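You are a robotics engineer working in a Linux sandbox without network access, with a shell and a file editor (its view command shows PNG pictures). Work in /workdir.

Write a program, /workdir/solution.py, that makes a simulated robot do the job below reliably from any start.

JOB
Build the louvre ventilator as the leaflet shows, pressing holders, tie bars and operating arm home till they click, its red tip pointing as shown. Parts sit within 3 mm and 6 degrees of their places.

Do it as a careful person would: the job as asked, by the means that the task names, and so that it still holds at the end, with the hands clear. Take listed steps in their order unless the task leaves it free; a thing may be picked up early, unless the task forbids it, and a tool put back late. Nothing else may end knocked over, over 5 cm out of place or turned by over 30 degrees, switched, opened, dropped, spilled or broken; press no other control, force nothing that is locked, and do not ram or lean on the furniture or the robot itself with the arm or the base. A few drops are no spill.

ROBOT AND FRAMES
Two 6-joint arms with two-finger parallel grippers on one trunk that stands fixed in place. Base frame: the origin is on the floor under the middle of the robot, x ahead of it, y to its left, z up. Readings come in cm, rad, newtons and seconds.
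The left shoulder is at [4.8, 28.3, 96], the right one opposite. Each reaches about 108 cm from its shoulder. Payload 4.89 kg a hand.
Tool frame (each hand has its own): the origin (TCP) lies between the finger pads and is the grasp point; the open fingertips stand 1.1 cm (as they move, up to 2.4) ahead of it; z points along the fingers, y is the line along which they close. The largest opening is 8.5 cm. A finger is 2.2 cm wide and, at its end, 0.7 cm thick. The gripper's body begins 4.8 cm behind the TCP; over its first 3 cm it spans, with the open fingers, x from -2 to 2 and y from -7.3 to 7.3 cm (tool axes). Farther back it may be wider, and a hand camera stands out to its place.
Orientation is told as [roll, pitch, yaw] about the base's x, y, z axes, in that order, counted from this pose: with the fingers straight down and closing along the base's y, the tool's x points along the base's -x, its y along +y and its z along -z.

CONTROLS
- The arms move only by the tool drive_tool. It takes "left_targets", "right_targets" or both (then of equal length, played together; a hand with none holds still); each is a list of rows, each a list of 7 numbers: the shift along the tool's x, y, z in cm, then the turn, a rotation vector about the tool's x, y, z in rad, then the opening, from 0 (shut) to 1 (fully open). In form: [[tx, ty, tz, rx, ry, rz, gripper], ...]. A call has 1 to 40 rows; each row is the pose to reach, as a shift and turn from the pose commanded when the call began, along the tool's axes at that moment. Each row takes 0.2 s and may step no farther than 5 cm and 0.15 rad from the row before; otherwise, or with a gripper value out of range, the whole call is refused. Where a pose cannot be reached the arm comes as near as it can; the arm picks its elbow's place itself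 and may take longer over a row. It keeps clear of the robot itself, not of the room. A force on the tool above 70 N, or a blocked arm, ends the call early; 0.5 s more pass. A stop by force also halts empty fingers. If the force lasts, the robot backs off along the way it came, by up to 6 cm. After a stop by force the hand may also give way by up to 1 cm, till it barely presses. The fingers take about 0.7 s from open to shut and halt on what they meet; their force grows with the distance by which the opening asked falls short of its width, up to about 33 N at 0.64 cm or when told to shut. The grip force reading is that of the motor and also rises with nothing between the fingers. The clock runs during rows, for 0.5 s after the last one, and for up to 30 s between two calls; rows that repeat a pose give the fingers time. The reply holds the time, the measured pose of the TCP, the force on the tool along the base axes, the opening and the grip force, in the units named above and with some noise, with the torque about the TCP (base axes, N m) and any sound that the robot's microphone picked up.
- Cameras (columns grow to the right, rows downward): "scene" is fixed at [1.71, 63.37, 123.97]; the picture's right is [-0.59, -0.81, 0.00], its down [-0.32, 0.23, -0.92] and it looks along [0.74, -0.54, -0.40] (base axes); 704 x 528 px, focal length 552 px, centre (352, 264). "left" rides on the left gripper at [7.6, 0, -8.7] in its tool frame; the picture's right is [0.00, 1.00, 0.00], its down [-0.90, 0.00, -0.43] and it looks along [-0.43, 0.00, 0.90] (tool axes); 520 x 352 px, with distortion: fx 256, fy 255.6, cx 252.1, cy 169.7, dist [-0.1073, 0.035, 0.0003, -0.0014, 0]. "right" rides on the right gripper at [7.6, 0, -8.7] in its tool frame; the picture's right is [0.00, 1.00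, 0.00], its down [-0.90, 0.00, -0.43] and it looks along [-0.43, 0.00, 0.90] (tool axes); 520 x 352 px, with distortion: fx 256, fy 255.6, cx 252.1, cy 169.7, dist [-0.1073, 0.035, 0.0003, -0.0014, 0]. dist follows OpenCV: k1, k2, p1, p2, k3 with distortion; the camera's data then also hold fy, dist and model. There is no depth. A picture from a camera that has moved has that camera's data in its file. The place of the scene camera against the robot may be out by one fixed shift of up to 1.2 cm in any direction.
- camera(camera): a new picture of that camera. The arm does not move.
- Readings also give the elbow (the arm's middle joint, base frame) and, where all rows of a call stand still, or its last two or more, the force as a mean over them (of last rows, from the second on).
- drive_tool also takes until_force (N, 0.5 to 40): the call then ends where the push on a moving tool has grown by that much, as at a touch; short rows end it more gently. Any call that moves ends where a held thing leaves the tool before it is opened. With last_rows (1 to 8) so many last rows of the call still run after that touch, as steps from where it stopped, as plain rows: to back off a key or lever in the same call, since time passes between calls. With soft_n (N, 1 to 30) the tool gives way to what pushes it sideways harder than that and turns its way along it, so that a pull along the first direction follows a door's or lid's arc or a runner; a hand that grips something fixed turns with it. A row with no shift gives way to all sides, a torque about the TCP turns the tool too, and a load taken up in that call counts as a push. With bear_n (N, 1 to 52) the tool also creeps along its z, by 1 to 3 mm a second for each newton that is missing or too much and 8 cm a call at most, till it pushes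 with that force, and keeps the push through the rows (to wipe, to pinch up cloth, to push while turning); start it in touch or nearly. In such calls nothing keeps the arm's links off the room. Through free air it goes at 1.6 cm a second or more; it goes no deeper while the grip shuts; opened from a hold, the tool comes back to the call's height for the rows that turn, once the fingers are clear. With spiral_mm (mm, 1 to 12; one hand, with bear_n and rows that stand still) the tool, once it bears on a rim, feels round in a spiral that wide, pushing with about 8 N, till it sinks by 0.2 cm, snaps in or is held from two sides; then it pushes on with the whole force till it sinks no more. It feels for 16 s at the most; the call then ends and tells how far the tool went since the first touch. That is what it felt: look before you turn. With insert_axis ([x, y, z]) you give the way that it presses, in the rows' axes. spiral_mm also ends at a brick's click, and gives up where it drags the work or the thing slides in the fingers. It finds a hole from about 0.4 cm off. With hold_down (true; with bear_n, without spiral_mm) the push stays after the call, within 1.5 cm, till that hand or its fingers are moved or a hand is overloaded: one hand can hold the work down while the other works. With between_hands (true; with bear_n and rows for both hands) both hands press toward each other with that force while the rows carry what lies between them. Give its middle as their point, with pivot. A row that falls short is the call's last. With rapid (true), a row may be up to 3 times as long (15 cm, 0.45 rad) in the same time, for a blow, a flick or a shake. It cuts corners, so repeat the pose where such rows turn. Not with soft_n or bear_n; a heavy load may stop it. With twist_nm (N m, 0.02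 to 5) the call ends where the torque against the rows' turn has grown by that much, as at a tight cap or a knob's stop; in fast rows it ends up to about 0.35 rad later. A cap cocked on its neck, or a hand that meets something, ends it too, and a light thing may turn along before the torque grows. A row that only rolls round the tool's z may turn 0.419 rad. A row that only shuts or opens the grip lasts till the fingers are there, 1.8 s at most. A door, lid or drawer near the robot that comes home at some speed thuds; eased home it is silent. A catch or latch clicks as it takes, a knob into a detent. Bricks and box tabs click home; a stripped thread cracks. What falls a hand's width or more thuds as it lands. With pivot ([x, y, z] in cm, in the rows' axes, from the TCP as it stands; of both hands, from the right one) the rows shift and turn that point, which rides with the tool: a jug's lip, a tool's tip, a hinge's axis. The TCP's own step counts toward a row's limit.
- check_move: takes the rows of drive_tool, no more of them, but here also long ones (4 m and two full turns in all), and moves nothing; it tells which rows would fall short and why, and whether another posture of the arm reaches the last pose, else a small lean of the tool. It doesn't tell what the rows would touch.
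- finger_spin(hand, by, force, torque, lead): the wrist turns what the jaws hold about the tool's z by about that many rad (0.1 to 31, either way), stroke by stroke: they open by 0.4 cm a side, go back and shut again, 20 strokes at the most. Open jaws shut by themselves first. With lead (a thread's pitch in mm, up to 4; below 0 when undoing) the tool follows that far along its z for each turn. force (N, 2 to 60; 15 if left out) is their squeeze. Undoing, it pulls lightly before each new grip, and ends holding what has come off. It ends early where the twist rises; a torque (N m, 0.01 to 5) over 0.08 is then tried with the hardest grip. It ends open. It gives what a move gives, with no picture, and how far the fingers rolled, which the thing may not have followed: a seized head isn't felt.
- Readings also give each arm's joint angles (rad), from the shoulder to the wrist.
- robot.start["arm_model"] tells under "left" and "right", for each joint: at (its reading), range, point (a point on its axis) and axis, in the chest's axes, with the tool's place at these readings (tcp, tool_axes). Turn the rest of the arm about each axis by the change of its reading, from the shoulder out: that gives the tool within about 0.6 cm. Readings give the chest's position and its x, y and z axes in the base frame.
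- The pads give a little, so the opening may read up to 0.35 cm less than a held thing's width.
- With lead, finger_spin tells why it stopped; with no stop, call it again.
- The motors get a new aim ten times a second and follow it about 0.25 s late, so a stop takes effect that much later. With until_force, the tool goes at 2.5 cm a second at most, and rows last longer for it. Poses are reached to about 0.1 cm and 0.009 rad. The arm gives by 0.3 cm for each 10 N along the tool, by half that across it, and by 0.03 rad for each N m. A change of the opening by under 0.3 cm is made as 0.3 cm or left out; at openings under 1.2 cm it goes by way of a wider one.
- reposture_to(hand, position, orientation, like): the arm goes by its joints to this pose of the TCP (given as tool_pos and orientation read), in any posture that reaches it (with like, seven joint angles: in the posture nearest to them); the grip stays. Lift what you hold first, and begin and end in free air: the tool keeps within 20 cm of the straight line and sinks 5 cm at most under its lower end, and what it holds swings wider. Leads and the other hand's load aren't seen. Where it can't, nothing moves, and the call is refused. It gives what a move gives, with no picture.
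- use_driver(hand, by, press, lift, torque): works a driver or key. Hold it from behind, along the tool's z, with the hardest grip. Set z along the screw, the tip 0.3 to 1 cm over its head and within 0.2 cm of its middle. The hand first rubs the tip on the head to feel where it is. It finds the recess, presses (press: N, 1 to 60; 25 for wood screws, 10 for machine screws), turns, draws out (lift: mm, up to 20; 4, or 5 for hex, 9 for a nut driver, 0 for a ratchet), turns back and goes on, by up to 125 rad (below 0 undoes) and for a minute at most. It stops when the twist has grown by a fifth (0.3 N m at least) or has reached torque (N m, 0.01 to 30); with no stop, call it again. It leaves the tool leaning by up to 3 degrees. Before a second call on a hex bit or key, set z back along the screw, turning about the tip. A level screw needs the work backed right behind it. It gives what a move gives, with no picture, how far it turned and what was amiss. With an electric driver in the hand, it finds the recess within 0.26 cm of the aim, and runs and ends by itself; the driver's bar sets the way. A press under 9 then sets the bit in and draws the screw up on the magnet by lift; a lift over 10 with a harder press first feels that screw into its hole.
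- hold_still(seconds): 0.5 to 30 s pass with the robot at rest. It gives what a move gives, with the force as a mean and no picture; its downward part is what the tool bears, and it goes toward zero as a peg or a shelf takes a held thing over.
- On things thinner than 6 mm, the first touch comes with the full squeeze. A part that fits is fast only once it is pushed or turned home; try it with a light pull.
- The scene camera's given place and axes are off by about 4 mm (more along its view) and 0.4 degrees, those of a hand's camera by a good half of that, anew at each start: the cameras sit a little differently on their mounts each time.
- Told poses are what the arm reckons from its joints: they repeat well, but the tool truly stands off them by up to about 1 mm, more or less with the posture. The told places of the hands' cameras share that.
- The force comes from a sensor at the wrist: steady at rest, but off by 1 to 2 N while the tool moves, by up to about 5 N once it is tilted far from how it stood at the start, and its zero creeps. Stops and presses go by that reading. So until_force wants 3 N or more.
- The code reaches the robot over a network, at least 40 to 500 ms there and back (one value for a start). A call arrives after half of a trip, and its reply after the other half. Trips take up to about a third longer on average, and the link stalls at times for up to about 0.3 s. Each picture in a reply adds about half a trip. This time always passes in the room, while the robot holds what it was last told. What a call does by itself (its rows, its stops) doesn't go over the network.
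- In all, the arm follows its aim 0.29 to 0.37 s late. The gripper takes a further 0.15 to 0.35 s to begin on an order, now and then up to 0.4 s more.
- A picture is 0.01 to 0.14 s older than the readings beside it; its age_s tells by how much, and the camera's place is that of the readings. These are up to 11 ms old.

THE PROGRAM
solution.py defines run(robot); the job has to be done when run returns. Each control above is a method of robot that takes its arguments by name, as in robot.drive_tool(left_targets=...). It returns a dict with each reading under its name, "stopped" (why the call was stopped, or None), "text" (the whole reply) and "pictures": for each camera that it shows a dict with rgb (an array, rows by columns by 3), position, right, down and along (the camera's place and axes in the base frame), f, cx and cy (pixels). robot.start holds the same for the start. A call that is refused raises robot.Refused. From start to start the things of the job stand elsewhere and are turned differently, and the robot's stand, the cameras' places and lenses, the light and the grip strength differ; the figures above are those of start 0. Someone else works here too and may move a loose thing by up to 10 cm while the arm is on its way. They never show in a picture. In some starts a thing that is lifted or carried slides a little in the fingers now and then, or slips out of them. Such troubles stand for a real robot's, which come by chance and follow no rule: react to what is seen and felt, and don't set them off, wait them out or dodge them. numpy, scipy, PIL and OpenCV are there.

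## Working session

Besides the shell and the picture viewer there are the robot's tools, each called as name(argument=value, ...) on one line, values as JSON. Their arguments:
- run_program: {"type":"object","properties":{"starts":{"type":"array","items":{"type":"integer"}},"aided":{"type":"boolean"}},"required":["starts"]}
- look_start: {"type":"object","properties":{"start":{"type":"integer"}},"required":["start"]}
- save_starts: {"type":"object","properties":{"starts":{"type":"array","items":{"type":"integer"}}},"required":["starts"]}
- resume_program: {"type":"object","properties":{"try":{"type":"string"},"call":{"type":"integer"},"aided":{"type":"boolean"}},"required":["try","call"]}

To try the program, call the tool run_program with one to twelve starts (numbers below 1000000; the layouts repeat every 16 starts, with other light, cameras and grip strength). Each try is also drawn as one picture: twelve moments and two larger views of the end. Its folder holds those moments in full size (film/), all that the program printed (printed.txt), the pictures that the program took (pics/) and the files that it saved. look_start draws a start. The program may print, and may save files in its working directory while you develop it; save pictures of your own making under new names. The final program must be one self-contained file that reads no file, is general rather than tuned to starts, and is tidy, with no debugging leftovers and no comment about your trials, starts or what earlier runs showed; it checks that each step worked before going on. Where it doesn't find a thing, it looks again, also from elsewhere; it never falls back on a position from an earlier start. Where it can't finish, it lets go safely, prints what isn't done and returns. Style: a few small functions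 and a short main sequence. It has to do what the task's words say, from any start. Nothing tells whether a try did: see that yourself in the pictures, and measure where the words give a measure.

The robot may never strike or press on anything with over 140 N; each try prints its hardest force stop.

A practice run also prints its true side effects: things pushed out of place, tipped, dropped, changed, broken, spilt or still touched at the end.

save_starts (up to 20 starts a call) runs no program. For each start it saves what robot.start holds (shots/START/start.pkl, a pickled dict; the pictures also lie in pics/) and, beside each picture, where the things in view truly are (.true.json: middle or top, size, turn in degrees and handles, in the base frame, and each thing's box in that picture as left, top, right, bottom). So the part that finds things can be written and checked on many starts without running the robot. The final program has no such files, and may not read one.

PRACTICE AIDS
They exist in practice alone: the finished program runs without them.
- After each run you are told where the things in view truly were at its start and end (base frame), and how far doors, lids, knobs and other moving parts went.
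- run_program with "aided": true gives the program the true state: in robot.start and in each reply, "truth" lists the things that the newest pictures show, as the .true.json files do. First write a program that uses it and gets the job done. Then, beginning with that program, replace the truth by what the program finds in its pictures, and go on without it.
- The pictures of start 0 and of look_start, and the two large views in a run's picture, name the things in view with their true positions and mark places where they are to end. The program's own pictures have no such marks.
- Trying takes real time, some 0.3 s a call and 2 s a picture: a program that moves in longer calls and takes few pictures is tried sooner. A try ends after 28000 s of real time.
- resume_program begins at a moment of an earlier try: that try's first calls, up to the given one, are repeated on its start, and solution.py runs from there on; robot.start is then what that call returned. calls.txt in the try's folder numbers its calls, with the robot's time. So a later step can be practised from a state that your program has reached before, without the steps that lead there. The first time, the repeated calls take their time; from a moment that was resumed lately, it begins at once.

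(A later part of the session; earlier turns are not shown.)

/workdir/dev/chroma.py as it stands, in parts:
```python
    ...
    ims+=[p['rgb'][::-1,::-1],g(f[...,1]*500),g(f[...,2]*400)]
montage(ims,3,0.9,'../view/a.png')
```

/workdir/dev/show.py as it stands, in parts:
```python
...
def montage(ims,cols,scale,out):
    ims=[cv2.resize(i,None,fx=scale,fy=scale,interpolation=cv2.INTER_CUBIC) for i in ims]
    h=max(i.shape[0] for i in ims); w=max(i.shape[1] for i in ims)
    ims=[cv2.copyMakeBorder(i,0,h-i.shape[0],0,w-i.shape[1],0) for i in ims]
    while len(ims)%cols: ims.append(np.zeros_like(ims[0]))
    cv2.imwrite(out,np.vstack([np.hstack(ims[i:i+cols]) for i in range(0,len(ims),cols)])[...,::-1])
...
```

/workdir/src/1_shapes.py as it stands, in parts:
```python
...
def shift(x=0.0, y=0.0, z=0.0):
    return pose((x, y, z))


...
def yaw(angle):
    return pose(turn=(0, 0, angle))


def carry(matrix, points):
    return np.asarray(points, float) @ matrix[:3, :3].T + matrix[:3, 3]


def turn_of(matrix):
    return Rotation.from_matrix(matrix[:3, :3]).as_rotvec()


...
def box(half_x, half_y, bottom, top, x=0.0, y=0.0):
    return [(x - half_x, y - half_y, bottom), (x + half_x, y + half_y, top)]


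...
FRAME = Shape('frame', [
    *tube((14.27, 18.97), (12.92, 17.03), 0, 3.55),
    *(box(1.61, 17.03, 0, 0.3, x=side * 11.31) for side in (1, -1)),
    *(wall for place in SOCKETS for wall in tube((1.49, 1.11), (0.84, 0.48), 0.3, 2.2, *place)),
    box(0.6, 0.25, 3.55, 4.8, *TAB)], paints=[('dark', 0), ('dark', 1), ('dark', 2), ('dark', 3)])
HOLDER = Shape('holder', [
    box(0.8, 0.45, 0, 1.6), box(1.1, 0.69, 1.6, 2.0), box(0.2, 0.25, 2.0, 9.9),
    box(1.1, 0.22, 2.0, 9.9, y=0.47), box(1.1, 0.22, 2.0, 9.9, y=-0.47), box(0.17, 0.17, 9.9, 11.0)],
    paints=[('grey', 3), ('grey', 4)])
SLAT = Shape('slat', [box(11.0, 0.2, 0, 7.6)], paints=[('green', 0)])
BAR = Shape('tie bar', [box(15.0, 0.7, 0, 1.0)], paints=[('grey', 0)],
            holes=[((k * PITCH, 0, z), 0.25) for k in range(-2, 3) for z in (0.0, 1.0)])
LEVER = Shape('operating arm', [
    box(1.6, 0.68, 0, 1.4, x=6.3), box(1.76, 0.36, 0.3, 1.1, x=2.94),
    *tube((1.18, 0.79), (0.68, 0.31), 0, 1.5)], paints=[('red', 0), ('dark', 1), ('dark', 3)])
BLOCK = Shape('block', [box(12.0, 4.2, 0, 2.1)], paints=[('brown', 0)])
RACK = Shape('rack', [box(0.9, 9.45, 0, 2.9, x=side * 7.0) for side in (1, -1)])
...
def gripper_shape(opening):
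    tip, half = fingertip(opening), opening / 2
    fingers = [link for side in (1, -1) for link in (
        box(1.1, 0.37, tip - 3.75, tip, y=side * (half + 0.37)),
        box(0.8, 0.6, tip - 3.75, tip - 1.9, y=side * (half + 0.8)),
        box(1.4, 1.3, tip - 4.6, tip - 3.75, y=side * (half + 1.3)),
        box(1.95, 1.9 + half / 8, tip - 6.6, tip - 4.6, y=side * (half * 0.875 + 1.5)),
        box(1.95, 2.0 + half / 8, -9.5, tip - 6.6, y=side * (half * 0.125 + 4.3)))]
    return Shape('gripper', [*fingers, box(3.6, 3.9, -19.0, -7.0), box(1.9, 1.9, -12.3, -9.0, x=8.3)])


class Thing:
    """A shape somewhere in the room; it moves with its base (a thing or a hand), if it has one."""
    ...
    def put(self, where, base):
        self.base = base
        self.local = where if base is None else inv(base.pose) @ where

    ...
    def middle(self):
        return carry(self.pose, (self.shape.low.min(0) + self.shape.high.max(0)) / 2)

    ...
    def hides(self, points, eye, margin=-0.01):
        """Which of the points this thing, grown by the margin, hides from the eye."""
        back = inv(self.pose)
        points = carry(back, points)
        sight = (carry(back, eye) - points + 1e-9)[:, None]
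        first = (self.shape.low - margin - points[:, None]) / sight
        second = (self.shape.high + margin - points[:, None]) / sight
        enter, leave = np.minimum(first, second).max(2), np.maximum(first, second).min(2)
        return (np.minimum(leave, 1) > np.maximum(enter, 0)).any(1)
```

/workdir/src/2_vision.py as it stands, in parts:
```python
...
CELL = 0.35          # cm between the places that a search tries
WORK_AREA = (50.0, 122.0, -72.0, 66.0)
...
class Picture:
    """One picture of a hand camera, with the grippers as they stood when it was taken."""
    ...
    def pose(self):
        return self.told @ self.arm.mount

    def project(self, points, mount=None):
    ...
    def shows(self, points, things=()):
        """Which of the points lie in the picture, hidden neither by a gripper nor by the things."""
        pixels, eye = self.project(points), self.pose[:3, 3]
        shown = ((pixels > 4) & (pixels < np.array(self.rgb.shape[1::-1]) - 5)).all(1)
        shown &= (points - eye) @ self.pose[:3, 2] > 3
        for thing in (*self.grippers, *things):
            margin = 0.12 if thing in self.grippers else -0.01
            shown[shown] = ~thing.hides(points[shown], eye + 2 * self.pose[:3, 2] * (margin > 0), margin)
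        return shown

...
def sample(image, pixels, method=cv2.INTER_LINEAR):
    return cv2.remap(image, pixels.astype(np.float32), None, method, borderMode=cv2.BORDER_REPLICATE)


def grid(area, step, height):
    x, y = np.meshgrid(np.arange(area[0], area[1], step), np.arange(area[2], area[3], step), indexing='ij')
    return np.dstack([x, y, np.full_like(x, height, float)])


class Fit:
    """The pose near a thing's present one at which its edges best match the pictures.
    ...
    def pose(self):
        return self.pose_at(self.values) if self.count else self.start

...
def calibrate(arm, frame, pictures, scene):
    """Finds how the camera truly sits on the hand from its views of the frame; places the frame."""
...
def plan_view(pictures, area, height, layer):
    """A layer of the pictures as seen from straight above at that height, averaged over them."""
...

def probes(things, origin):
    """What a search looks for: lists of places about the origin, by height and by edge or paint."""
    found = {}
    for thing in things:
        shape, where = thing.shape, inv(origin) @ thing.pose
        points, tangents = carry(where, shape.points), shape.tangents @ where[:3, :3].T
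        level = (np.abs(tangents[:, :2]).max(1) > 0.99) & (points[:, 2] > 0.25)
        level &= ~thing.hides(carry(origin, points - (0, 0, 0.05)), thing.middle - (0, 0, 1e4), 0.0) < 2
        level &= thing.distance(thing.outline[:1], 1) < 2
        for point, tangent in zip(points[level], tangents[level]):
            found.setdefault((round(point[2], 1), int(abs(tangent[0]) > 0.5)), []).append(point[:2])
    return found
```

```bash
cd /workdir/src && python3 - <<'EOF'
s=open('2_vision.py').read()
s=s[:s.index('def probes(')]
s+='''def probes(things):
    """Places about the base frame's origin where the things show an edge or a paint from above."""
    edges, paints = {}, {}
    for thing in things:
        shape, outline = thing.shape, thing.outline
        tangents = np.abs(shape.tangents @ thing.pose[:3, :3].T)
        upper = ~thing.hides(outline + (0, 0, 0.05), thing.middle + (0, 0, 1e4), 0.02)
        upper &= tangents[:, :2].max(1) > 0.99
        for point, tangent in zip(outline[upper], tangents[upper]):
            edges.setdefault((round(2 * point[2]) / 2, -1 if tangent[0] > 0.5 else 1), []).append(point[:2])
        for paint, index in shape.paints:
            low, high = np.sort(carry(thing.pose, [shape.low[index], shape.high[index]]), axis=0)
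            diagonal = low + np.linspace(0.15, 0.85, 7)[:, None] * (high - low)
            paints.setdefault((round(2 * high[2]) / 2, paint), []).extend(diagonal[:, :2])
    most = max(len(points) for points in edges.values())
    return {key: points[::1 + most // 50] for key, points in edges.items() if len(points) > 0.2 * most}, paints


def summed(layer, places, heading):
    """For every cell, the sum of the layer over the places about it, turned by the heading."""
    cells = np.rint(np.array(places) @ yaw(heading)[:2, :2].T / CELL).astype(int)
    rim = np.abs(cells).max()
    padded, total = np.pad(layer.astype(np.float32), rim), np.zeros(layer.shape, np.float32)
    for row, column in cells + rim:
        total += padded[row:row + layer.shape[0], column:column + layer.shape[1]]
    return total


def search(thing, members, pictures, area, rest, count):
    """The likeliest poses in the area for the thing, lying on the table in its rest pose."""
    before = thing.pose, thing.base
    thing.put(shift(z=TABLE) @ rest, None)
    edges, paints = probes([thing, *members])
    radius = norm(np.vstack([part.outline for part in (thing, *members)])[:, :2], axis=1).max()
    thing.put(*before)
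    edge_maps = {height: plan_view(pictures, area, height, edge_layer) for height in {key[0] for key in edges}}
    paint_maps = {key: plan_view(pictures, area, key[0], lambda picture, pixels: sample(picture.paint(key[1]), pixels))
                  for key in paints}
    whole_turn = thing.shape in (LEVER, HOLDER)
    headings = np.arange(0, np.pi * (1 + whole_turn), min(0.12, 0.55 / radius))
    best = chosen = 0
    for heading in headings:
        edge = sum(summed(sign * (edge_maps[height] * np.exp(-2j * heading)).real, places, heading)
                   for (height, sign), places in edges.items()) / sum(map(len, edges.values()))
        paint = [summed(paint_maps[key], places, heading) / len(places) for key, places in paints.items()]
        score = np.maximum(edge, 0) * (0.1 + np.min(paint, axis=0))
        best, chosen = np.maximum(best, score), np.where(score > best, heading, chosen)
    peaks = np.argwhere((best == ndimage.maximum_filter(best, 9)) & (best > 0.01))
    peaks = sorted(map(tuple, peaks), key=lambda cell: -best[cell])[:count]
    return [(best[cell], shift(*grid(area, CELL, TABLE)[cell]) @ yaw(chosen[cell]) @ rest) for cell in peaks]


'''
open('2_vision.py','w').write(s)
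EOF
cat > /workdir/dev/build.sh <<'EOF'
#!/bin/bash
cd /workdir; cat src/[0-9]_*.py > dev/core.py
EOF
chmod +x /workdir/dev/build.sh; /workdir/dev/build.sh; cd /workdir/dev
cat > tools.py <<'EOF'
import pickle,time,sys,numpy as np,cv2
import core as C
from core import *
from show import montage
np.set_printoptions(precision=3,suppress=True,linewidth=160)
class FakeArm:
    def __init__(s): s.mount=np.eye(4)
def tool_pose(p):
    T=np.eye(4);T[:3,:3]=p['tool_R'];T[:3,3]=p['tool_p'];return T
def load(n):
    P=pickle.load(open(f'/workdir/dev/data/s{n}.pkl','rb')); arms={'left':FakeArm(),'right':FakeArm()}
    return {k:Picture(p,arms[p['hand']],[Thing(gripper_shape(8.5),tool_pose(p))]) for k,p in P.items() if k!='truth'},arms,P['truth']
def draw(pic,things,scene=(),scale=2,crop=None,gain=None,mask=False):
    rgb=pic.rgb*(gain or 150/np.percentile(pic.rgb,85))
    im=cv2.resize(np.clip(rgb,0,255).astype(np.uint8),None,fx=scale,fy=scale,interpolation=cv2.INTER_CUBIC)
    for t in things:
        X=t.outline; v=pic.shows(X,{*things,*scene}) if t not in pic.grippers else (X-pic.pose[:3,3])@pic.pose[:3,2]>2
        for a in pic.project(X[v]): cv2.circle(im,tuple(np.round((a+.5)*scale-.5).astype(int).tolist()),1,(0,255,0) if t not in pic.grippers else (255,255,0),-1)
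    if crop is not None: im=im[max(0,crop[1])*scale:crop[3]*scale,max(0,crop[0])*scale:crop[2]*scale]
    return im[::-1,::-1].copy()
def xyy(T): return np.array([*T[:3,3],np.degrees(np.arctan2(T[1,0],T[0,0]))]).round(2).tolist()
def masked(pic):
    u,v=np.meshgrid(np.arange(0,520,2),np.arange(0,352,2)); uv=np.stack([u,v],-1).reshape(-1,1,2).astype(float)
    K=np.array([[pic.focal[0],0,pic.centre[0]],[0,pic.focal[1],pic.centre[1]],[0,0,1]])
    n=cv2.undistortPoints(uv,K,pic.lens).reshape(-1,2); X=carry(pic.pose,np.c_[n,np.ones(len(n))]*40)
    m=~pic.shows(X).reshape(u.shape).repeat(2,0).repeat(2,1)
    im=np.clip(pic.rgb*2.0,0,255); im[m]=im[m]*0.7+(70,0,70); return im.astype(np.uint8)[::-1,::-1]
EOF
cat > t1.py <<'EOF'
from tools import *
for n in (9,1,3,6,7,13,15):
    P,arms,truth=load(n); t0=time.time()
    S=[p for k,p in P.items() if k[1] in 'ABCD']
    frame=Thing(FRAME,np.eye(4))
    c=search(frame,[],S,WORK_AREA,np.eye(4),3); t1=time.time()
    print(n,[(round(float(s),3),xyy(T)) for s,T in c],round(t1-t0,1))
    T=c[0][1]
    if T[0,0]<0: T=T@yaw(np.pi)
    frame.put(T,None)
    for h in 'lr':
        V=[p for k,p in P.items() if k[0]==h and k[1] in 'kCD']
        ok=calibrate(V[0].arm,frame,V,[])
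        f=[Fit(frame,[p],[],(.3,.3,0,0,0,.01)) for p in V]
        print('  ',h,ok,xyy(frame.pose),V[0].arm.mount[:3,3],turn_of(V[0].arm.mount)*1e3,'sup',np.array([a.support for a in f]).round(2),'dev',np.array([norm(a.values[:2]) for a in f]).round(2),round(time.time()-t1,1))
montage([masked(P['rk0']),draw(P['rk1'],[frame],scale=1)],2,1.5,'../view/a.png')
EOF
python3 t1.py
```

```text
9 [(0.414, [76.95, -0.25, 74.0, 0.0]), (0.164, [76.95, -6.9, 74.0, 0.0]), (0.159, [76.95, 6.75, 74.0, 179.22])] 0.8
   l True [76.98, 0.01, 74.0, 0.03] [-0.082 -0.136 -0.292] [-0.971  6.664  1.715] sup [0.77 0.75 0.73 0.71 0.73 0.72 0.73] dev [0.01 0.06 0.04 0.01 0.01 0.01 0.04] 1.0
   r True [77.0, 0.08, 74.0, 0.02] [-0.093  0.234 -0.275] [-1.2    0.356  0.787] sup [0.8  0.79 0.75 0.75 0.72 0.72 0.72] dev [0.01 0.03 0.03 0.01 0.01 0.01 0.04] 1.8
1 [(0.337, [76.95, 4.65, 74.0, 0.0]), (0.149, [76.95, 11.65, 74.0, 179.22]), (0.128, [76.95, -1.65, 74.0, 0.0])] 0.8
   l True [76.95, 5.01, 74.0, 0.06] [ 0.149 -0.108  0.209] [-1.661  4.249  2.604] sup [0.68 0.66 0.64 0.62 0.66 0.66 0.6 ] dev [0.02 0.03 0.01 0.01 0.01 0.01 0.01] 0.9
   r True [76.95, 5.02, 74.0, -0.07] [ 0.015  0.047 -0.25 ] [-1.43  -3.908  2.21 ] sup [0.71 0.72 0.69 0.64 0.68 0.66 0.62] dev [0.02 0.01 0.03 0.02 0.01 0.02 0.02] 1.8
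3 [(0.44, [82.2, -5.15, 74.0, 0.0]), (0.17, [81.85, -11.8, 74.0, 0.0]), (0.142, [82.2, 1.5, 74.0, 179.22])] 0.8
   l True [82.08, -4.97, 74.0, 0.03] [0.073 0.273 0.075] [ 3.579  4.046 -1.67 ] sup [0.8  0.79 0.77 0.75 0.79 0.77 0.73] dev [0.01 0.03 0.02 0.01 0.01 0.01 0.  ] 0.9
   r True [82.02, -5.03, 74.0, -0.01] [-0.182  0.061  0.036] [ 1.709  4.439 -2.046] sup [0.8  0.79 0.74 0.73 0.75 0.72 0.7 ] dev [0.02 0.02 0.02 0.01 0.01 0.02 0.01] 1.8
6 [(0.407, [81.85, 15.15, 74.0, 0.0]), (0.166, [81.85, 21.8, 74.0, 0.0]), (0.161, [81.85, 8.5, 74.0, 0.0])] 0.8
   l True [81.99, 15.02, 74.0, -0.02] [-0.056  0.024 -0.217] [-0.573 -0.165  0.545] sup [0.72 0.66 0.64 0.62 0.69 0.66 0.6 ] dev [0.02 0.01 0.01 0.01 0.01 0.01 0.01] 0.9
   r True [82.0, 14.99, 74.0, -0.04] [-0.107  0.289 -0.108] [ 4.746 -1.47   0.312] sup [0.79 0.77 0.75 0.74 0.75 0.77 0.7 ] dev [0.02 0.01 0.01 0.   0.01 0.   0.01] 1.8
7 [(0.434, [81.85, 0.1, 74.0, 0.0]), (0.159, [81.85, 6.75, 74.0, 0.0]), (0.148, [81.85, -6.55, 74.0, 0.0])] 0.8
   l True [81.97, 0.0, 74.0, 0.09] [-0.195 -0.009 -0.017] [-2.573 -0.068  0.025] sup [0.74 0.71 0.69 0.68 0.71 0.73 0.67] dev [0.   0.   0.01 0.01 0.01 0.01 0.  ] 0.9
   r True [82.04, -0.05, 74.0, 0.02] [-0.125 -0.187  0.048] [-0.317  1.937  3.01 ] sup [0.75 0.73 0.67 0.71 0.71 0.65 0.63] dev [0.02 0.01 0.04 0.01 0.01 0.01 0.06] 1.8
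13 [(0.369, [76.6, 4.65, 74.0, 0.0]), (0.155, [76.6, -2.0, 74.0, 0.0]), (0.149, [76.6, 11.65, 74.0, 179.22])] 0.8
   l True [76.93, 5.02, 74.0, -0.07] [ 0.004  0.036 -0.142] [-0.821  2.652 -2.954] sup [0.77 0.77 0.77 0.72 0.75 0.74 0.72] dev [0.01 0.01 0.03 0.01 0.02 0.01 0.03] 0.9
   r True [76.99, 5.04, 74.0, -0.09] [ 0.238  0.277 -0.158] [-1.993  3.383  6.567] sup [0.75 0.76 0.73 0.71 0.73 0.7  0.66] dev [0.01 0.02 0.04 0.01 0.01 0.01 0.01] 1.8
15 [(0.419, [86.75, 9.9, 74.0, 0.0]), (0.146, [86.75, 16.55, 74.0, 179.22]), (0.144, [86.75, 3.25, 74.0, 0.0])] 0.8
   l True [86.97, 9.97, 74.0, -0.02] [-0.226  0.022 -0.237] [-2.719  5.842 -0.771] sup [0.76 0.75 0.71 0.69 0.74 0.73 0.69] dev [0.02 0.04 0.02 0.01 0.03 0.02 0.01] 0.9
   r True [86.97, 10.0, 74.0, -0.03] [0.014 0.11  0.048] [-2.465  0.75  -0.765] sup [0.74 0.7  0.69 0.7  0.7  0.71 0.66] dev [0.03 0.02 0.02 0.01 0.01 0.02 0.02] 1.8
```

View /workdir/view/a.png

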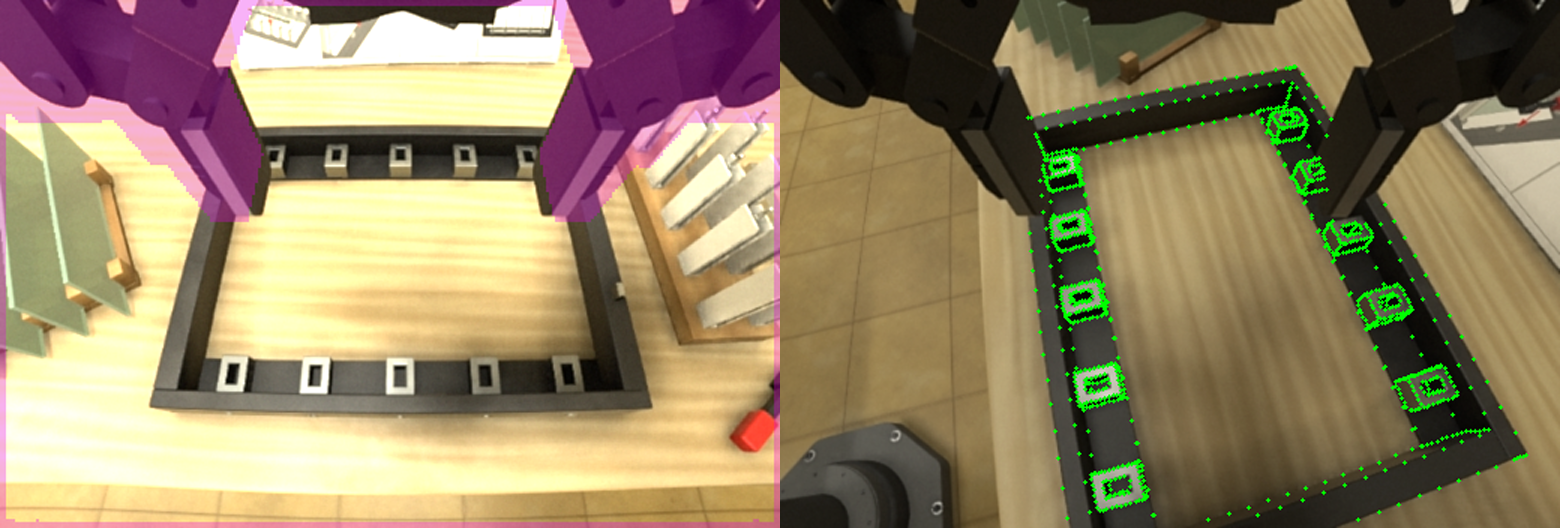

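```bash
cd /workdir/src && python3 - <<'EOF'
s=open('2_vision.py').read()
s=s.replace('''            margin = 0.12 if thing in self.grippers else -0.01
            shown[shown] = ~thing.hides(points[shown], eye + 2 * self.pose[:3, 2] * (margin > 0), margin)
''','''            shown[shown] = ~thing.hides(points[shown], eye, 0.1 if thing in self.grippers else -0.01)
''')
open('2_vision.py','w').write(s)
s=open('1_shapes.py').read()
s=s.replace('''        return (np.minimum(leave, 1) > np.maximum(enter, 0)).any(1)''','''        before_lens = 1 - 2.5 / norm(sight, axis=2)
        return (np.minimum(leave, before_lens) > np.maximum(enter, 0)).any(1)''')
s=s.replace("box(1.9, 1.9, -12.3, -9.0, x=8.3)","box(2.0, 1.8, -11.5, -7.6, x=7.9)")
open('1_shapes.py','w').write(s)
EOF
../dev/build.sh; cd ../dev
cat >> tools.py <<'EOF'
def calibrated(n):
    P,arms,truth=load(n)
    S=[p for k,p in P.items() if k[1] in 'ABCD']
    frame=Thing(FRAME,np.eye(4)); T=search(frame,[],S,WORK_AREA,np.eye(4),1)[0][1]
    frame.put(T@yaw(np.pi*(T[0,0]<0)),None)
    for h in 'lr':
        V=[p for k,p in P.items() if k[0]==h and k[1] in 'kCD']; calibrate(V[0].arm,frame,V,[])
    return P,S,frame,truth
EOF
cat > t2.py <<'EOF'
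from tools import *
ims=[]
for n in (9,1,3,6,7,13,15):
    P,S,frame,truth=calibrated(n); scene=[frame]
    block=Thing(BLOCK,np.eye(4)); H=[Thing(HOLDER,shift(5*k,2.3*s,.5),block) for k in range(-2,3) for s in(1,-1)]
    rack=Thing(RACK,np.eye(4)); SL=[Thing(SLAT,shift(0,4*k,.8),rack) for k in range(-2,3)]
    print('layout',n)
    for t,m,cnt in ((block,H,3),(rack,SL,3),(Thing(BAR,np.eye(4)),[],5),(Thing(LEVER,np.eye(4)),[],2)):
        t0=time.time(); c=search(t,m,S,WORK_AREA,np.eye(4),cnt); t1=time.time(); out=[]
        for s,T in c:
            t.put(T,None); f=Fit(t,S,scene,(.7,.7,0,0,0,.06 if t.shape is not LEVER else .15),m); out.append((s,f))
        print(' ',t.shape.name,f'{t1-t0:.1f}s {time.time()-t1:.1f}s',' | '.join(f'{s:.2f} {f.support:.2f} {np.array(xyy(f.pose))[[0,1,3]].round(1).tolist()}' for s,f in out))
        t.put(out[0][1].pose,None); scene+=[t,*m]
    for nm,G in (('blade holder',H),('frosted slat',SL)):
        X=np.array([q['centre'][:2] for q in truth if q['name']==nm]); print('   err',nm,(np.mean([g.middle[:2] for g in G],0)-X.mean(0)).round(2),end='')
    print()
    if n in (7,9): ims+=[draw(P['rC'],scene,scale=2,crop=(0,0,400,260)),draw(P['lB'],scene,scale=2,crop=(60,0,460,260))]
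montage(ims,2,1,'../view/a.png')
EOF
python3 t2.py
```

```text
layout 9
  block 0.7s 0.8s 0.03 0.53 [79.6, -27.8, 1.7] | 0.02 0.36 [79.5, -26.0, 171.8] | 0.02 0.54 [69.3, -28.1, 1.8]
  rack 0.5s 0.3s 0.34 0.76 [70.4, 35.2, 6.1] | 0.28 0.58 [70.8, 31.2, 6.1] | 0.23 0.43 [67.4, 30.8, 6.0]
  tie bar 0.3s 0.2s 0.38 0.86 [99.0, -15.2, 84.8] | 0.38 0.81 [75.3, -46.0, 134.8] | 0.30 0.54 [105.1, -0.4, 95.0] | 0.28 0.41 [99.3, -11.8, 84.8] | 0.26 0.50 [105.3, -2.8, 95.2]
  operating arm 0.7s 0.1s 0.36 0.74 [62.7, -31.5, 87.3] | 0.05 0.37 [63.0, -16.5, -89.2]
   err blade holder [ 0.3  -0.03]   err frosted slat [-0.05  0.01]
layout 1
  block 0.7s 0.9s 0.03 0.28 [75.0, -21.1, 174.0] | 0.03 0.55 [80.7, -22.0, -2.9] | 0.02 0.24 [69.3, -21.0, 175.2]
  rack 0.5s 0.3s 0.28 0.65 [77.0, 40.3, 10.3] | 0.26 0.43 [75.2, 39.9, 10.4] | 0.21 0.36 [76.0, 36.0, 10.4]
  tie bar 0.3s 0.2s 0.36 0.76 [86.9, -39.4, 167.5] | 0.28 0.38 [103.1, 3.9, 78.1] | 0.28 0.68 [97.5, -31.3, -0.1] | 0.27 0.36 [105.5, 15.6, 79.9] | 0.26 0.33 [102.1, -0.2, 78.5]
  operating arm 0.7s 0.1s 0.27 0.68 [58.9, -27.8, 65.8] | 0.04 0.44 [112.4, 15.2, -20.8]
   err blade holder [-5.76  0.87]   err frosted slat [-0.07  0.02]
layout 3
  block 0.7s 0.8s 0.03 0.48 [78.6, -33.0, 174.0] | 0.03 0.33 [82.9, -31.4, 165.3] | 0.02 0.34 [86.8, -33.6, 177.6]
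  rack 0.5s 0.3s 0.25 0.80 [89.4, 31.6, 164.7] | 0.22 0.61 [88.3, 27.8, 164.7] | 0.20 0.45 [84.6, 32.9, 164.5]
  tie bar 0.3s 0.2s 0.42 0.86 [83.3, -42.5, 176.5] | 0.37 0.87 [91.0, -48.8, 9.0] | 0.31 0.40 [79.2, -42.3, 176.5] | 0.29 0.50 [109.7, 3.1, 85.6] | 0.27 0.39 [87.6, -49.3, 9.1]
  operating arm 0.7s 0.1s 0.33 0.78 [65.6, -28.4, -70.6] | 0.04 0.57 [67.6, -33.9, 110.8]
   err blade holder [-5.07  0.46]   err frosted slat [0.08 0.04]
layout 6
  block 0.8s 1.1s 0.03 0.54 [80.2, -10.3, 176.2] | 0.03 0.65 [85.2, -10.6, 176.2] | 0.02 0.35 [75.4, -10.8, 1.9]
  rack 0.5s 0.3s 0.21 0.44 [82.9, 46.6, 4.7] | 0.21 0.67 [84.7, 46.8, 4.8] | 0.19 0.40 [80.2, 46.4, 4.7]
  tie bar 0.3s 0.2s 0.36 0.84 [81.0, -37.5, 28.8] | 0.25 0.35 [107.3, 24.0, 73.5] | 0.25 0.38 [104.1, 13.3, 73.0] | 0.23 0.35 [106.8, 22.8, 73.6] | 0.22 0.37 [102.9, 9.5, 72.4]
  operating arm 0.7s 0.1s 0.28 0.69 [69.7, -8.6, -109.1] | 0.04 0.49 [67.5, -15.0, 71.0]
   err blade holder [-5.01  0.32]   err frosted slat [-1.78 -0.1 ]
layout 7
  block 0.7s 1.0s 0.02 0.36 [81.9, -28.4, 8.5] | 0.02 0.57 [86.5, -28.0, 4.3] | 0.02 0.42 [76.6, -28.7, 4.1]
  rack 0.5s 0.3s 0.32 0.71 [80.7, 33.6, 4.0] | 0.26 0.43 [78.0, 33.4, 4.0] | 0.21 0.39 [79.2, 29.5, 4.0]
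  tie bar 0.3s 0.2s 0.33 0.74 [87.3, -36.9, 0.5] | 0.27 0.37 [110.4, 9.6, 81.1] | 0.26 0.78 [93.4, -47.4, 162.5] | 0.25 0.41 [108.5, -2.4, 81.3] | 0.25 0.39 [83.8, -36.9, 0.7]
  operating arm 0.7s 0.1s 0.36 0.72 [63.8, -30.4, -69.5] | 0.04 0.49 [65.8, -35.9, 109.7]
   err blade holder [-4.66 -0.48]   err frosted slat [-0.07 -0.01]
layout 13
  block 0.8s 0.9s 0.03 0.64 [82.4, -21.4, 4.1] | 0.03 0.54 [77.4, -21.7, 4.1] | 0.03 0.47 [72.4, -22.1, 4.2]
  rack 0.5s 0.3s 0.37 0.79 [79.0, 41.9, 147.4] | 0.26 0.62 [81.1, 45.3, 147.5] | 0.23 0.59 [76.8, 38.5, 147.4]
  tie bar 0.3s 0.2s 0.49 0.83 [77.0, -37.0, 0.2] | 0.43 0.81 [74.3, -32.2, 174.3] | 0.30 0.47 [100.0, 4.6, 92.0] | 0.28 0.44 [100.7, -6.0, 90.6] | 0.28 0.70 [70.3, -37.0, 0.2]
  operating arm 0.8s 0.1s 0.32 0.70 [66.9, -46.0, 148.8] | 0.03 0.48 [61.2, -42.6, -31.5]
   err blade holder [-0.04  0.01]   err frosted slat [-0.03  0.02]
layout 15
  block 0.8s 0.9s 0.02 0.61 [90.5, -19.0, 1.8] | 0.02 0.50 [85.5, -19.2, 1.9] | 0.02 0.53 [95.5, -18.8, 1.7]
  rack 0.5s 0.3s 0.32 0.47 [84.8, 46.4, 30.4] | 0.32 0.73 [86.3, 47.2, 30.5] | 0.24 0.58 [88.3, 43.8, 30.5]
  tie bar 0.3s 0.2s 0.40 0.84 [85.6, -39.5, 1.7] | 0.37 0.83 [84.4, -29.8, 175.6] | 0.33 0.44 [82.6, -29.7, 175.6] | 0.32 0.40 [81.8, -39.6, 1.7] | 0.26 0.39 [115.9, 15.5, 92.4]
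  operating arm 0.8s 0.1s 0.36 0.73 [74.8, -23.9, 127.2] | 0.04 0.50 [70.7, -18.5, -52.2]
   err blade holder [-0.04 -0.03]   err frosted slat [-1.46 -0.85]
```

```bash
cd /workdir/dev; cat > t3.py <<'EOF'
from tools import *
ims=[]
for n,c in ((7,(86.5,-28)),(6,(85.2,-10.6)),(1,(80.8,-22))):
    P,S,frame,truth=calibrated(n); A=(c[0]-18,c[0]+18,c[1]-12,c[1]+12)
    g=lambda x:np.dstack([np.clip(255*x,0,255).astype(np.uint8)]*3)[::-1,::-1]
    for h,paint in((76.0,'brown'),(84.5,'grey')):
        e=plan_view(S,A,h,edge_layer); ims.append(np.clip(np.dstack([e.real,-e.real,0*e.real])*400,0,255).astype(np.uint8)[::-1,::-1])
        ims.append(g(plan_view(S,A,h,lambda p,px:sample(p.paint(paint),px))))
montage(ims,6,3.3,'../view/a.png')
EOF
python3 t3.py
```

```text
(no output)
```

View /workdir/view/a.png

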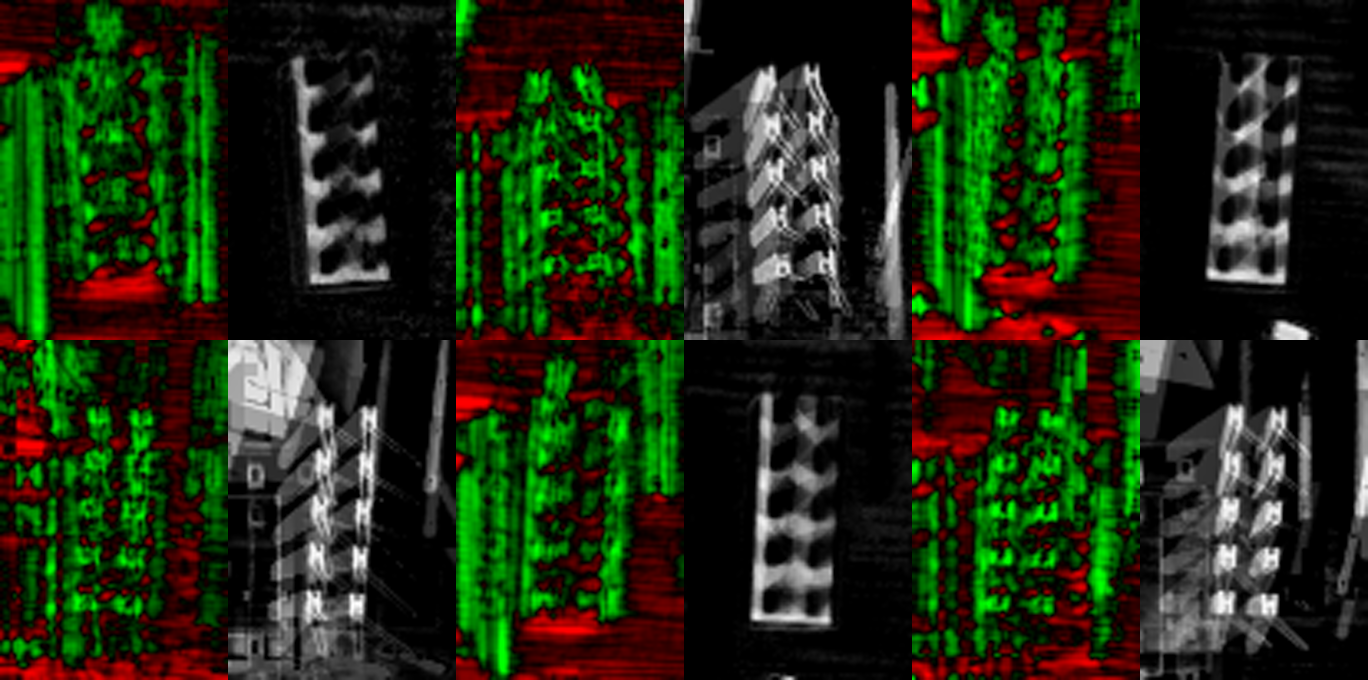

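```bash
cd /workdir/src && python3 - <<'EOF'
s=open('2_vision.py').read()
s=s.replace('''    paint_maps = {key: plan_view(pictures, area, key[0], lambda picture, pixels: sample(picture.paint(key[1]), pixels))
                  for key in paints}
''','''    paint_maps = {key: paint_map(pictures, area, *key) for key in paints}
''')
s=s.replace('''def probes(things):''','''def paint_map(pictures, area, height, name):
    """Where a paint shows at that height; wide stretches of grey are paper, not parts."""
    amount = plan_view(pictures, area, height, lambda picture, pixels: sample(picture.paint(name), pixels))
    return amount - ndimage.grey_opening(ndimage.gaussian_filter(amount, 1), 11).clip(0, amount) * (name == 'grey')


def probes(things):''')
s=s.replace("score = np.maximum(edge, 0) * (0.1 + np.min(paint, axis=0))","score = (0.1 + np.maximum(edge, 0)) * np.prod(paint, axis=0)")
s=s.replace("(best > 0.01))","(best > 0.002))")
s=s.replace("return [(best[cell], shift(*grid(area, CELL, TABLE)[cell]) @ yaw(chosen[cell]) @ rest) for cell in peaks]","return [(best[cell], shift(*grid(area, CELL, TABLE)[cell]) @ yaw(chosen[cell]) @ rest) for cell in peaks]")
open('2_vision.py','w').write(s)
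EOF
../dev/build.sh; cd ../dev; sed -i 's/f=Fit(t,S,scene,(.7,.7,0,0,0,.06 if t.shape is not LEVER else .15),m)/f=Fit(t,S,scene,(2.5 if t.shape in (BAR,RACK) else .8,.7,0,0,0,.06 if t.shape is not LEVER else .15),m)/; s/{s:.2f}/{s:.3f}/; s/(Thing(BAR,np.eye(4)),\[\],5),(Thing(LEVER,np.eye(4)),\[\],2)/(Thing(BAR,np.eye(4)),[],4),(Thing(LEVER,np.eye(4)),[],1)/; s/(block,H,3),(rack,SL,3)/(block,H,3),(rack,SL,2)/' t2.py; python3 t2.py | grep -v operating
```

```text
layout 9
  block 0.8s 1.0s 0.022 0.34 [79.5, -24.6, 160.4] | 0.022 0.32 [74.2, -24.1, 159.6] | 0.019 0.69 [79.3, -27.8, 1.7]
  rack 0.5s 0.2s 0.369 0.76 [70.4, 35.2, 6.1] | 0.310 0.58 [70.8, 31.2, 6.1]
  tie bar 0.3s 0.2s 0.422 0.87 [99.0, -15.2, 84.8] | 0.403 0.81 [75.3, -46.0, 134.8] | 0.336 0.40 [99.5, -9.8, 84.7] | 0.281 0.64 [70.6, -41.2, 134.8]
   err blade holder [0.16 3.25]   err frosted slat [-0.05  0.01]
layout 1
  block 0.8s 1.0s 0.028 0.46 [75.8, -21.7, 177.1] | 0.026 0.55 [80.7, -22.0, -2.9] | 0.022 0.41 [70.8, -21.4, 176.9]
  rack 0.5s 0.3s 0.318 0.65 [77.0, 40.3, 10.3] | 0.301 0.64 [77.0, 40.3, 10.3]
  tie bar 0.4s 0.2s 0.391 0.76 [86.9, -39.4, 167.5] | 0.286 0.69 [97.5, -31.3, -0.1] | 0.188 0.53 [90.8, -31.3, -0.0] | 0.145 0.52 [73.8, -36.5, 167.5]
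   err blade holder [-5.05  0.27]   err frosted slat [-0.07  0.02]
layout 3
  block 0.8s 0.8s 0.024 0.56 [78.7, -33.0, 174.6] | 0.024 0.68 [83.7, -33.5, 174.6] | 0.020 0.50 [73.7, -32.5, 174.6]
  rack 0.5s 0.3s 0.284 0.80 [89.4, 31.6, 164.7] | 0.255 0.61 [88.3, 27.8, 164.7]
  tie bar 0.3s 0.2s 0.411 0.86 [83.3, -42.5, 176.5] | 0.408 0.87 [91.0, -48.8, 9.0] | 0.356 0.85 [83.3, -42.5, 176.5] | 0.355 0.86 [91.0, -48.8, 9.0]
   err blade holder [-4.97  0.46]   err frosted slat [0.08 0.04]
layout 6
  block 0.8s 1.2s 0.030 0.65 [85.2, -10.6, 176.2] | 0.027 0.44 [80.0, -10.3, 176.2] | 0.020 0.36 [88.8, -10.6, 176.2]
  rack 0.5s 0.2s 0.249 0.67 [84.7, 46.8, 4.8] | 0.245 0.67 [84.7, 46.8, 4.8]
  tie bar 0.3s 0.2s 0.395 0.84 [81.0, -37.5, 28.8] | 0.261 0.69 [75.2, -40.8, 28.8] | 0.218 0.79 [106.5, -23.2, 173.8] | 0.208 0.79 [106.5, -23.2, 173.8]
   err blade holder [-0.01 -0.01]   err frosted slat [0.   0.05]
layout 7
  block 0.8s 1.0s 0.016 0.57 [86.5, -28.0, 4.3] | 0.016 0.28 [85.6, -24.3, 166.1] | 0.015 0.36 [81.4, -28.0, 0.6]
  rack 0.6s 0.3s 0.347 0.71 [80.7, 33.6, 4.0] | 0.308 0.71 [80.7, 33.6, 4.0]
  tie bar 0.3s 0.2s 0.309 0.78 [93.4, -47.4, 162.5] | 0.303 0.78 [93.4, -47.4, 162.5] | 0.303 0.76 [87.2, -36.9, 0.5] | 0.261 0.42 [91.6, -46.8, 162.5]
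   err blade holder [ 0.02 -0.04]   err frosted slat [-0.07 -0.01]
layout 13
  block 0.8s 1.0s 0.031 0.64 [82.4, -21.4, 4.1] | 0.022 0.54 [77.4, -21.7, 4.1] | 0.020 0.32 [82.5, -18.5, 165.3]
  rack 0.5s 0.2s 0.406 0.79 [79.0, 41.9, 147.4] | 0.292 0.62 [81.1, 45.3, 147.5]
  tie bar 0.3s 0.2s 0.474 0.83 [77.0, -37.0, 0.2] | 0.411 0.81 [74.3, -32.2, 174.3] | 0.290 0.70 [70.4, -37.0, 0.2] | 0.163 0.43 [68.6, -37.0, 0.2]
   err blade holder [-0.04  0.01]   err frosted slat [-0.03  0.02]
layout 15
  block 0.8s 0.9s 0.030 0.61 [90.5, -19.0, 1.8] | 0.025 0.28 [90.5, -15.6, 162.0] | 0.021 0.50 [85.5, -19.2, 1.9]
  rack 0.6s 0.3s 0.353 0.72 [86.3, 47.2, 30.5] | 0.347 0.73 [86.3, 47.2, 30.5]
  tie bar 0.4s 0.3s 0.445 0.84 [85.6, -39.5, 1.7] | 0.396 0.83 [84.4, -29.8, 175.6] | 0.372 0.45 [84.2, -39.5, 1.7] | 0.357 0.82 [84.4, -29.8, 175.6]
   err blade holder [-0.04 -0.02]   err frosted slat [-0.03 -0.  ]
```

```bash
cd /workdir/src && python3 - <<'EOF'
s=open('2_vision.py').read()
s=s.replace('''            diagonal = low + np.linspace(0.15, 0.85, 7)[:, None] * (high - low)
            paints.setdefault((round(2 * high[2]) / 2, paint), []).extend(diagonal[:, :2])
''','''            inset = np.minimum(0.5, 0.4 * (high - low))
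            sides = np.linspace(low + inset, high - inset, 3 + 2 * (len(things) == 1))
            paints.setdefault((round(2 * high[2]) / 2, paint), []).extend(itertools.product(*sides.T[:2]))
''')
s=s.replace("3 + 2 * (len(things) == 1)","4")
s=s.replace("for key, points in edges.items() if len(points) > 0.2 * most}, paints","for key, points in edges.items() if len(points) > 0.2 * most}, {\n        key: points[::1 + len(points) // 110 * 2] for key, points in paints.items()}")
open('2_vision.py','w').write(s)
EOF
../dev/build.sh; cd ../dev; sed -i 's/(block,H,3)/(block,H,4)/' t2.py; python3 t2.py | grep -v 'operating\|err\|layout\|rack'
```

```text
  block 0.7s 1.4s 0.032 0.69 [79.3, -27.8, 1.7] | 0.023 0.58 [84.3, -27.6, 1.7] | 0.019 0.60 [74.3, -27.9, 1.7] | 0.011 0.54 [69.3, -28.1, 1.8]
  tie bar 0.4s 0.3s 0.429 0.87 [99.0, -15.2, 84.8] | 0.425 0.81 [75.3, -46.0, 134.8] | 0.279 0.85 [99.0, -15.2, 84.8] | 0.258 0.64 [70.6, -41.2, 134.8]
  block 0.7s 1.3s 0.045 0.55 [80.7, -22.0, 177.0] | 0.031 0.46 [85.7, -22.2, 176.9] | 0.026 0.46 [75.8, -21.7, 177.0] | 0.017 0.41 [70.8, -21.4, 177.0]
  tie bar 0.4s 0.2s 0.425 0.76 [86.9, -39.4, 167.5] | 0.256 0.70 [97.5, -31.3, -0.0] | 0.244 0.58 [80.4, -37.9, 167.5] | 0.219 0.58 [93.4, -40.8, 167.4]
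  block 0.7s 1.1s 0.038 0.68 [83.7, -33.5, 174.6] | 0.022 0.57 [78.7, -33.0, 174.6] | 0.017 0.57 [88.7, -33.9, 174.5] | 0.011 0.42 [84.1, -28.9, 174.6]
  tie bar 0.3s 0.2s 0.448 0.87 [83.3, -42.5, 176.5] | 0.354 0.87 [91.0, -48.8, 9.0] | 0.255 0.69 [76.6, -42.1, 176.5] | 0.253 0.63 [76.6, -42.1, 176.6]
  block 0.7s 1.4s 0.047 0.65 [85.2, -10.6, 176.2] | 0.029 0.55 [90.2, -10.9, 176.4] | 0.028 0.54 [80.2, -10.3, 176.2] | 0.014 0.45 [75.2, -10.0, 176.4]
  tie bar 0.4s 0.2s 0.449 0.84 [81.0, -37.5, 28.8] | 0.269 0.47 [79.8, -38.2, 28.8] | 0.250 0.62 [86.9, -34.3, 28.8] | 0.242 0.67 [75.2, -40.8, 28.8]
  block 0.7s 1.3s 0.032 0.57 [86.5, -28.0, 4.3] | 0.023 0.48 [91.5, -27.6, 4.2] | 0.016 0.49 [81.6, -28.4, 4.2] | 0.010 0.42 [96.5, -27.2, 4.5]
  tie bar 0.4s 0.2s 0.317 0.78 [87.2, -36.9, 0.5] | 0.283 0.78 [93.4, -47.4, 162.5] | 0.242 0.64 [80.6, -37.0, 0.6] | 0.207 0.59 [87.0, -45.3, 162.5]
  block 0.7s 1.3s 0.056 0.64 [82.4, -21.4, 4.1] | 0.034 0.55 [87.3, -21.0, 4.1] | 0.028 0.53 [77.4, -21.7, 4.1] | 0.016 0.50 [92.3, -20.7, 4.0]
  tie bar 0.4s 0.3s 0.511 0.82 [77.0, -37.0, 0.2] | 0.432 0.80 [74.3, -32.2, 174.3] | 0.296 0.78 [74.3, -32.2, 174.3] | 0.285 0.68 [70.4, -37.0, 0.1]
  block 0.7s 1.2s 0.060 0.61 [90.5, -19.0, 1.8] | 0.030 0.53 [95.5, -18.8, 1.7] | 0.027 0.50 [85.5, -19.2, 1.8] | 0.016 0.34 [75.5, -19.6, 2.8]
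  tie bar 0.3s 0.2s 0.440 0.84 [85.6, -39.5, 1.7] | 0.401 0.83 [84.4, -29.8, 175.6] | 0.287 0.38 [80.9, -39.6, 1.8] | 0.229 0.65 [78.9, -39.7, 1.8]
```

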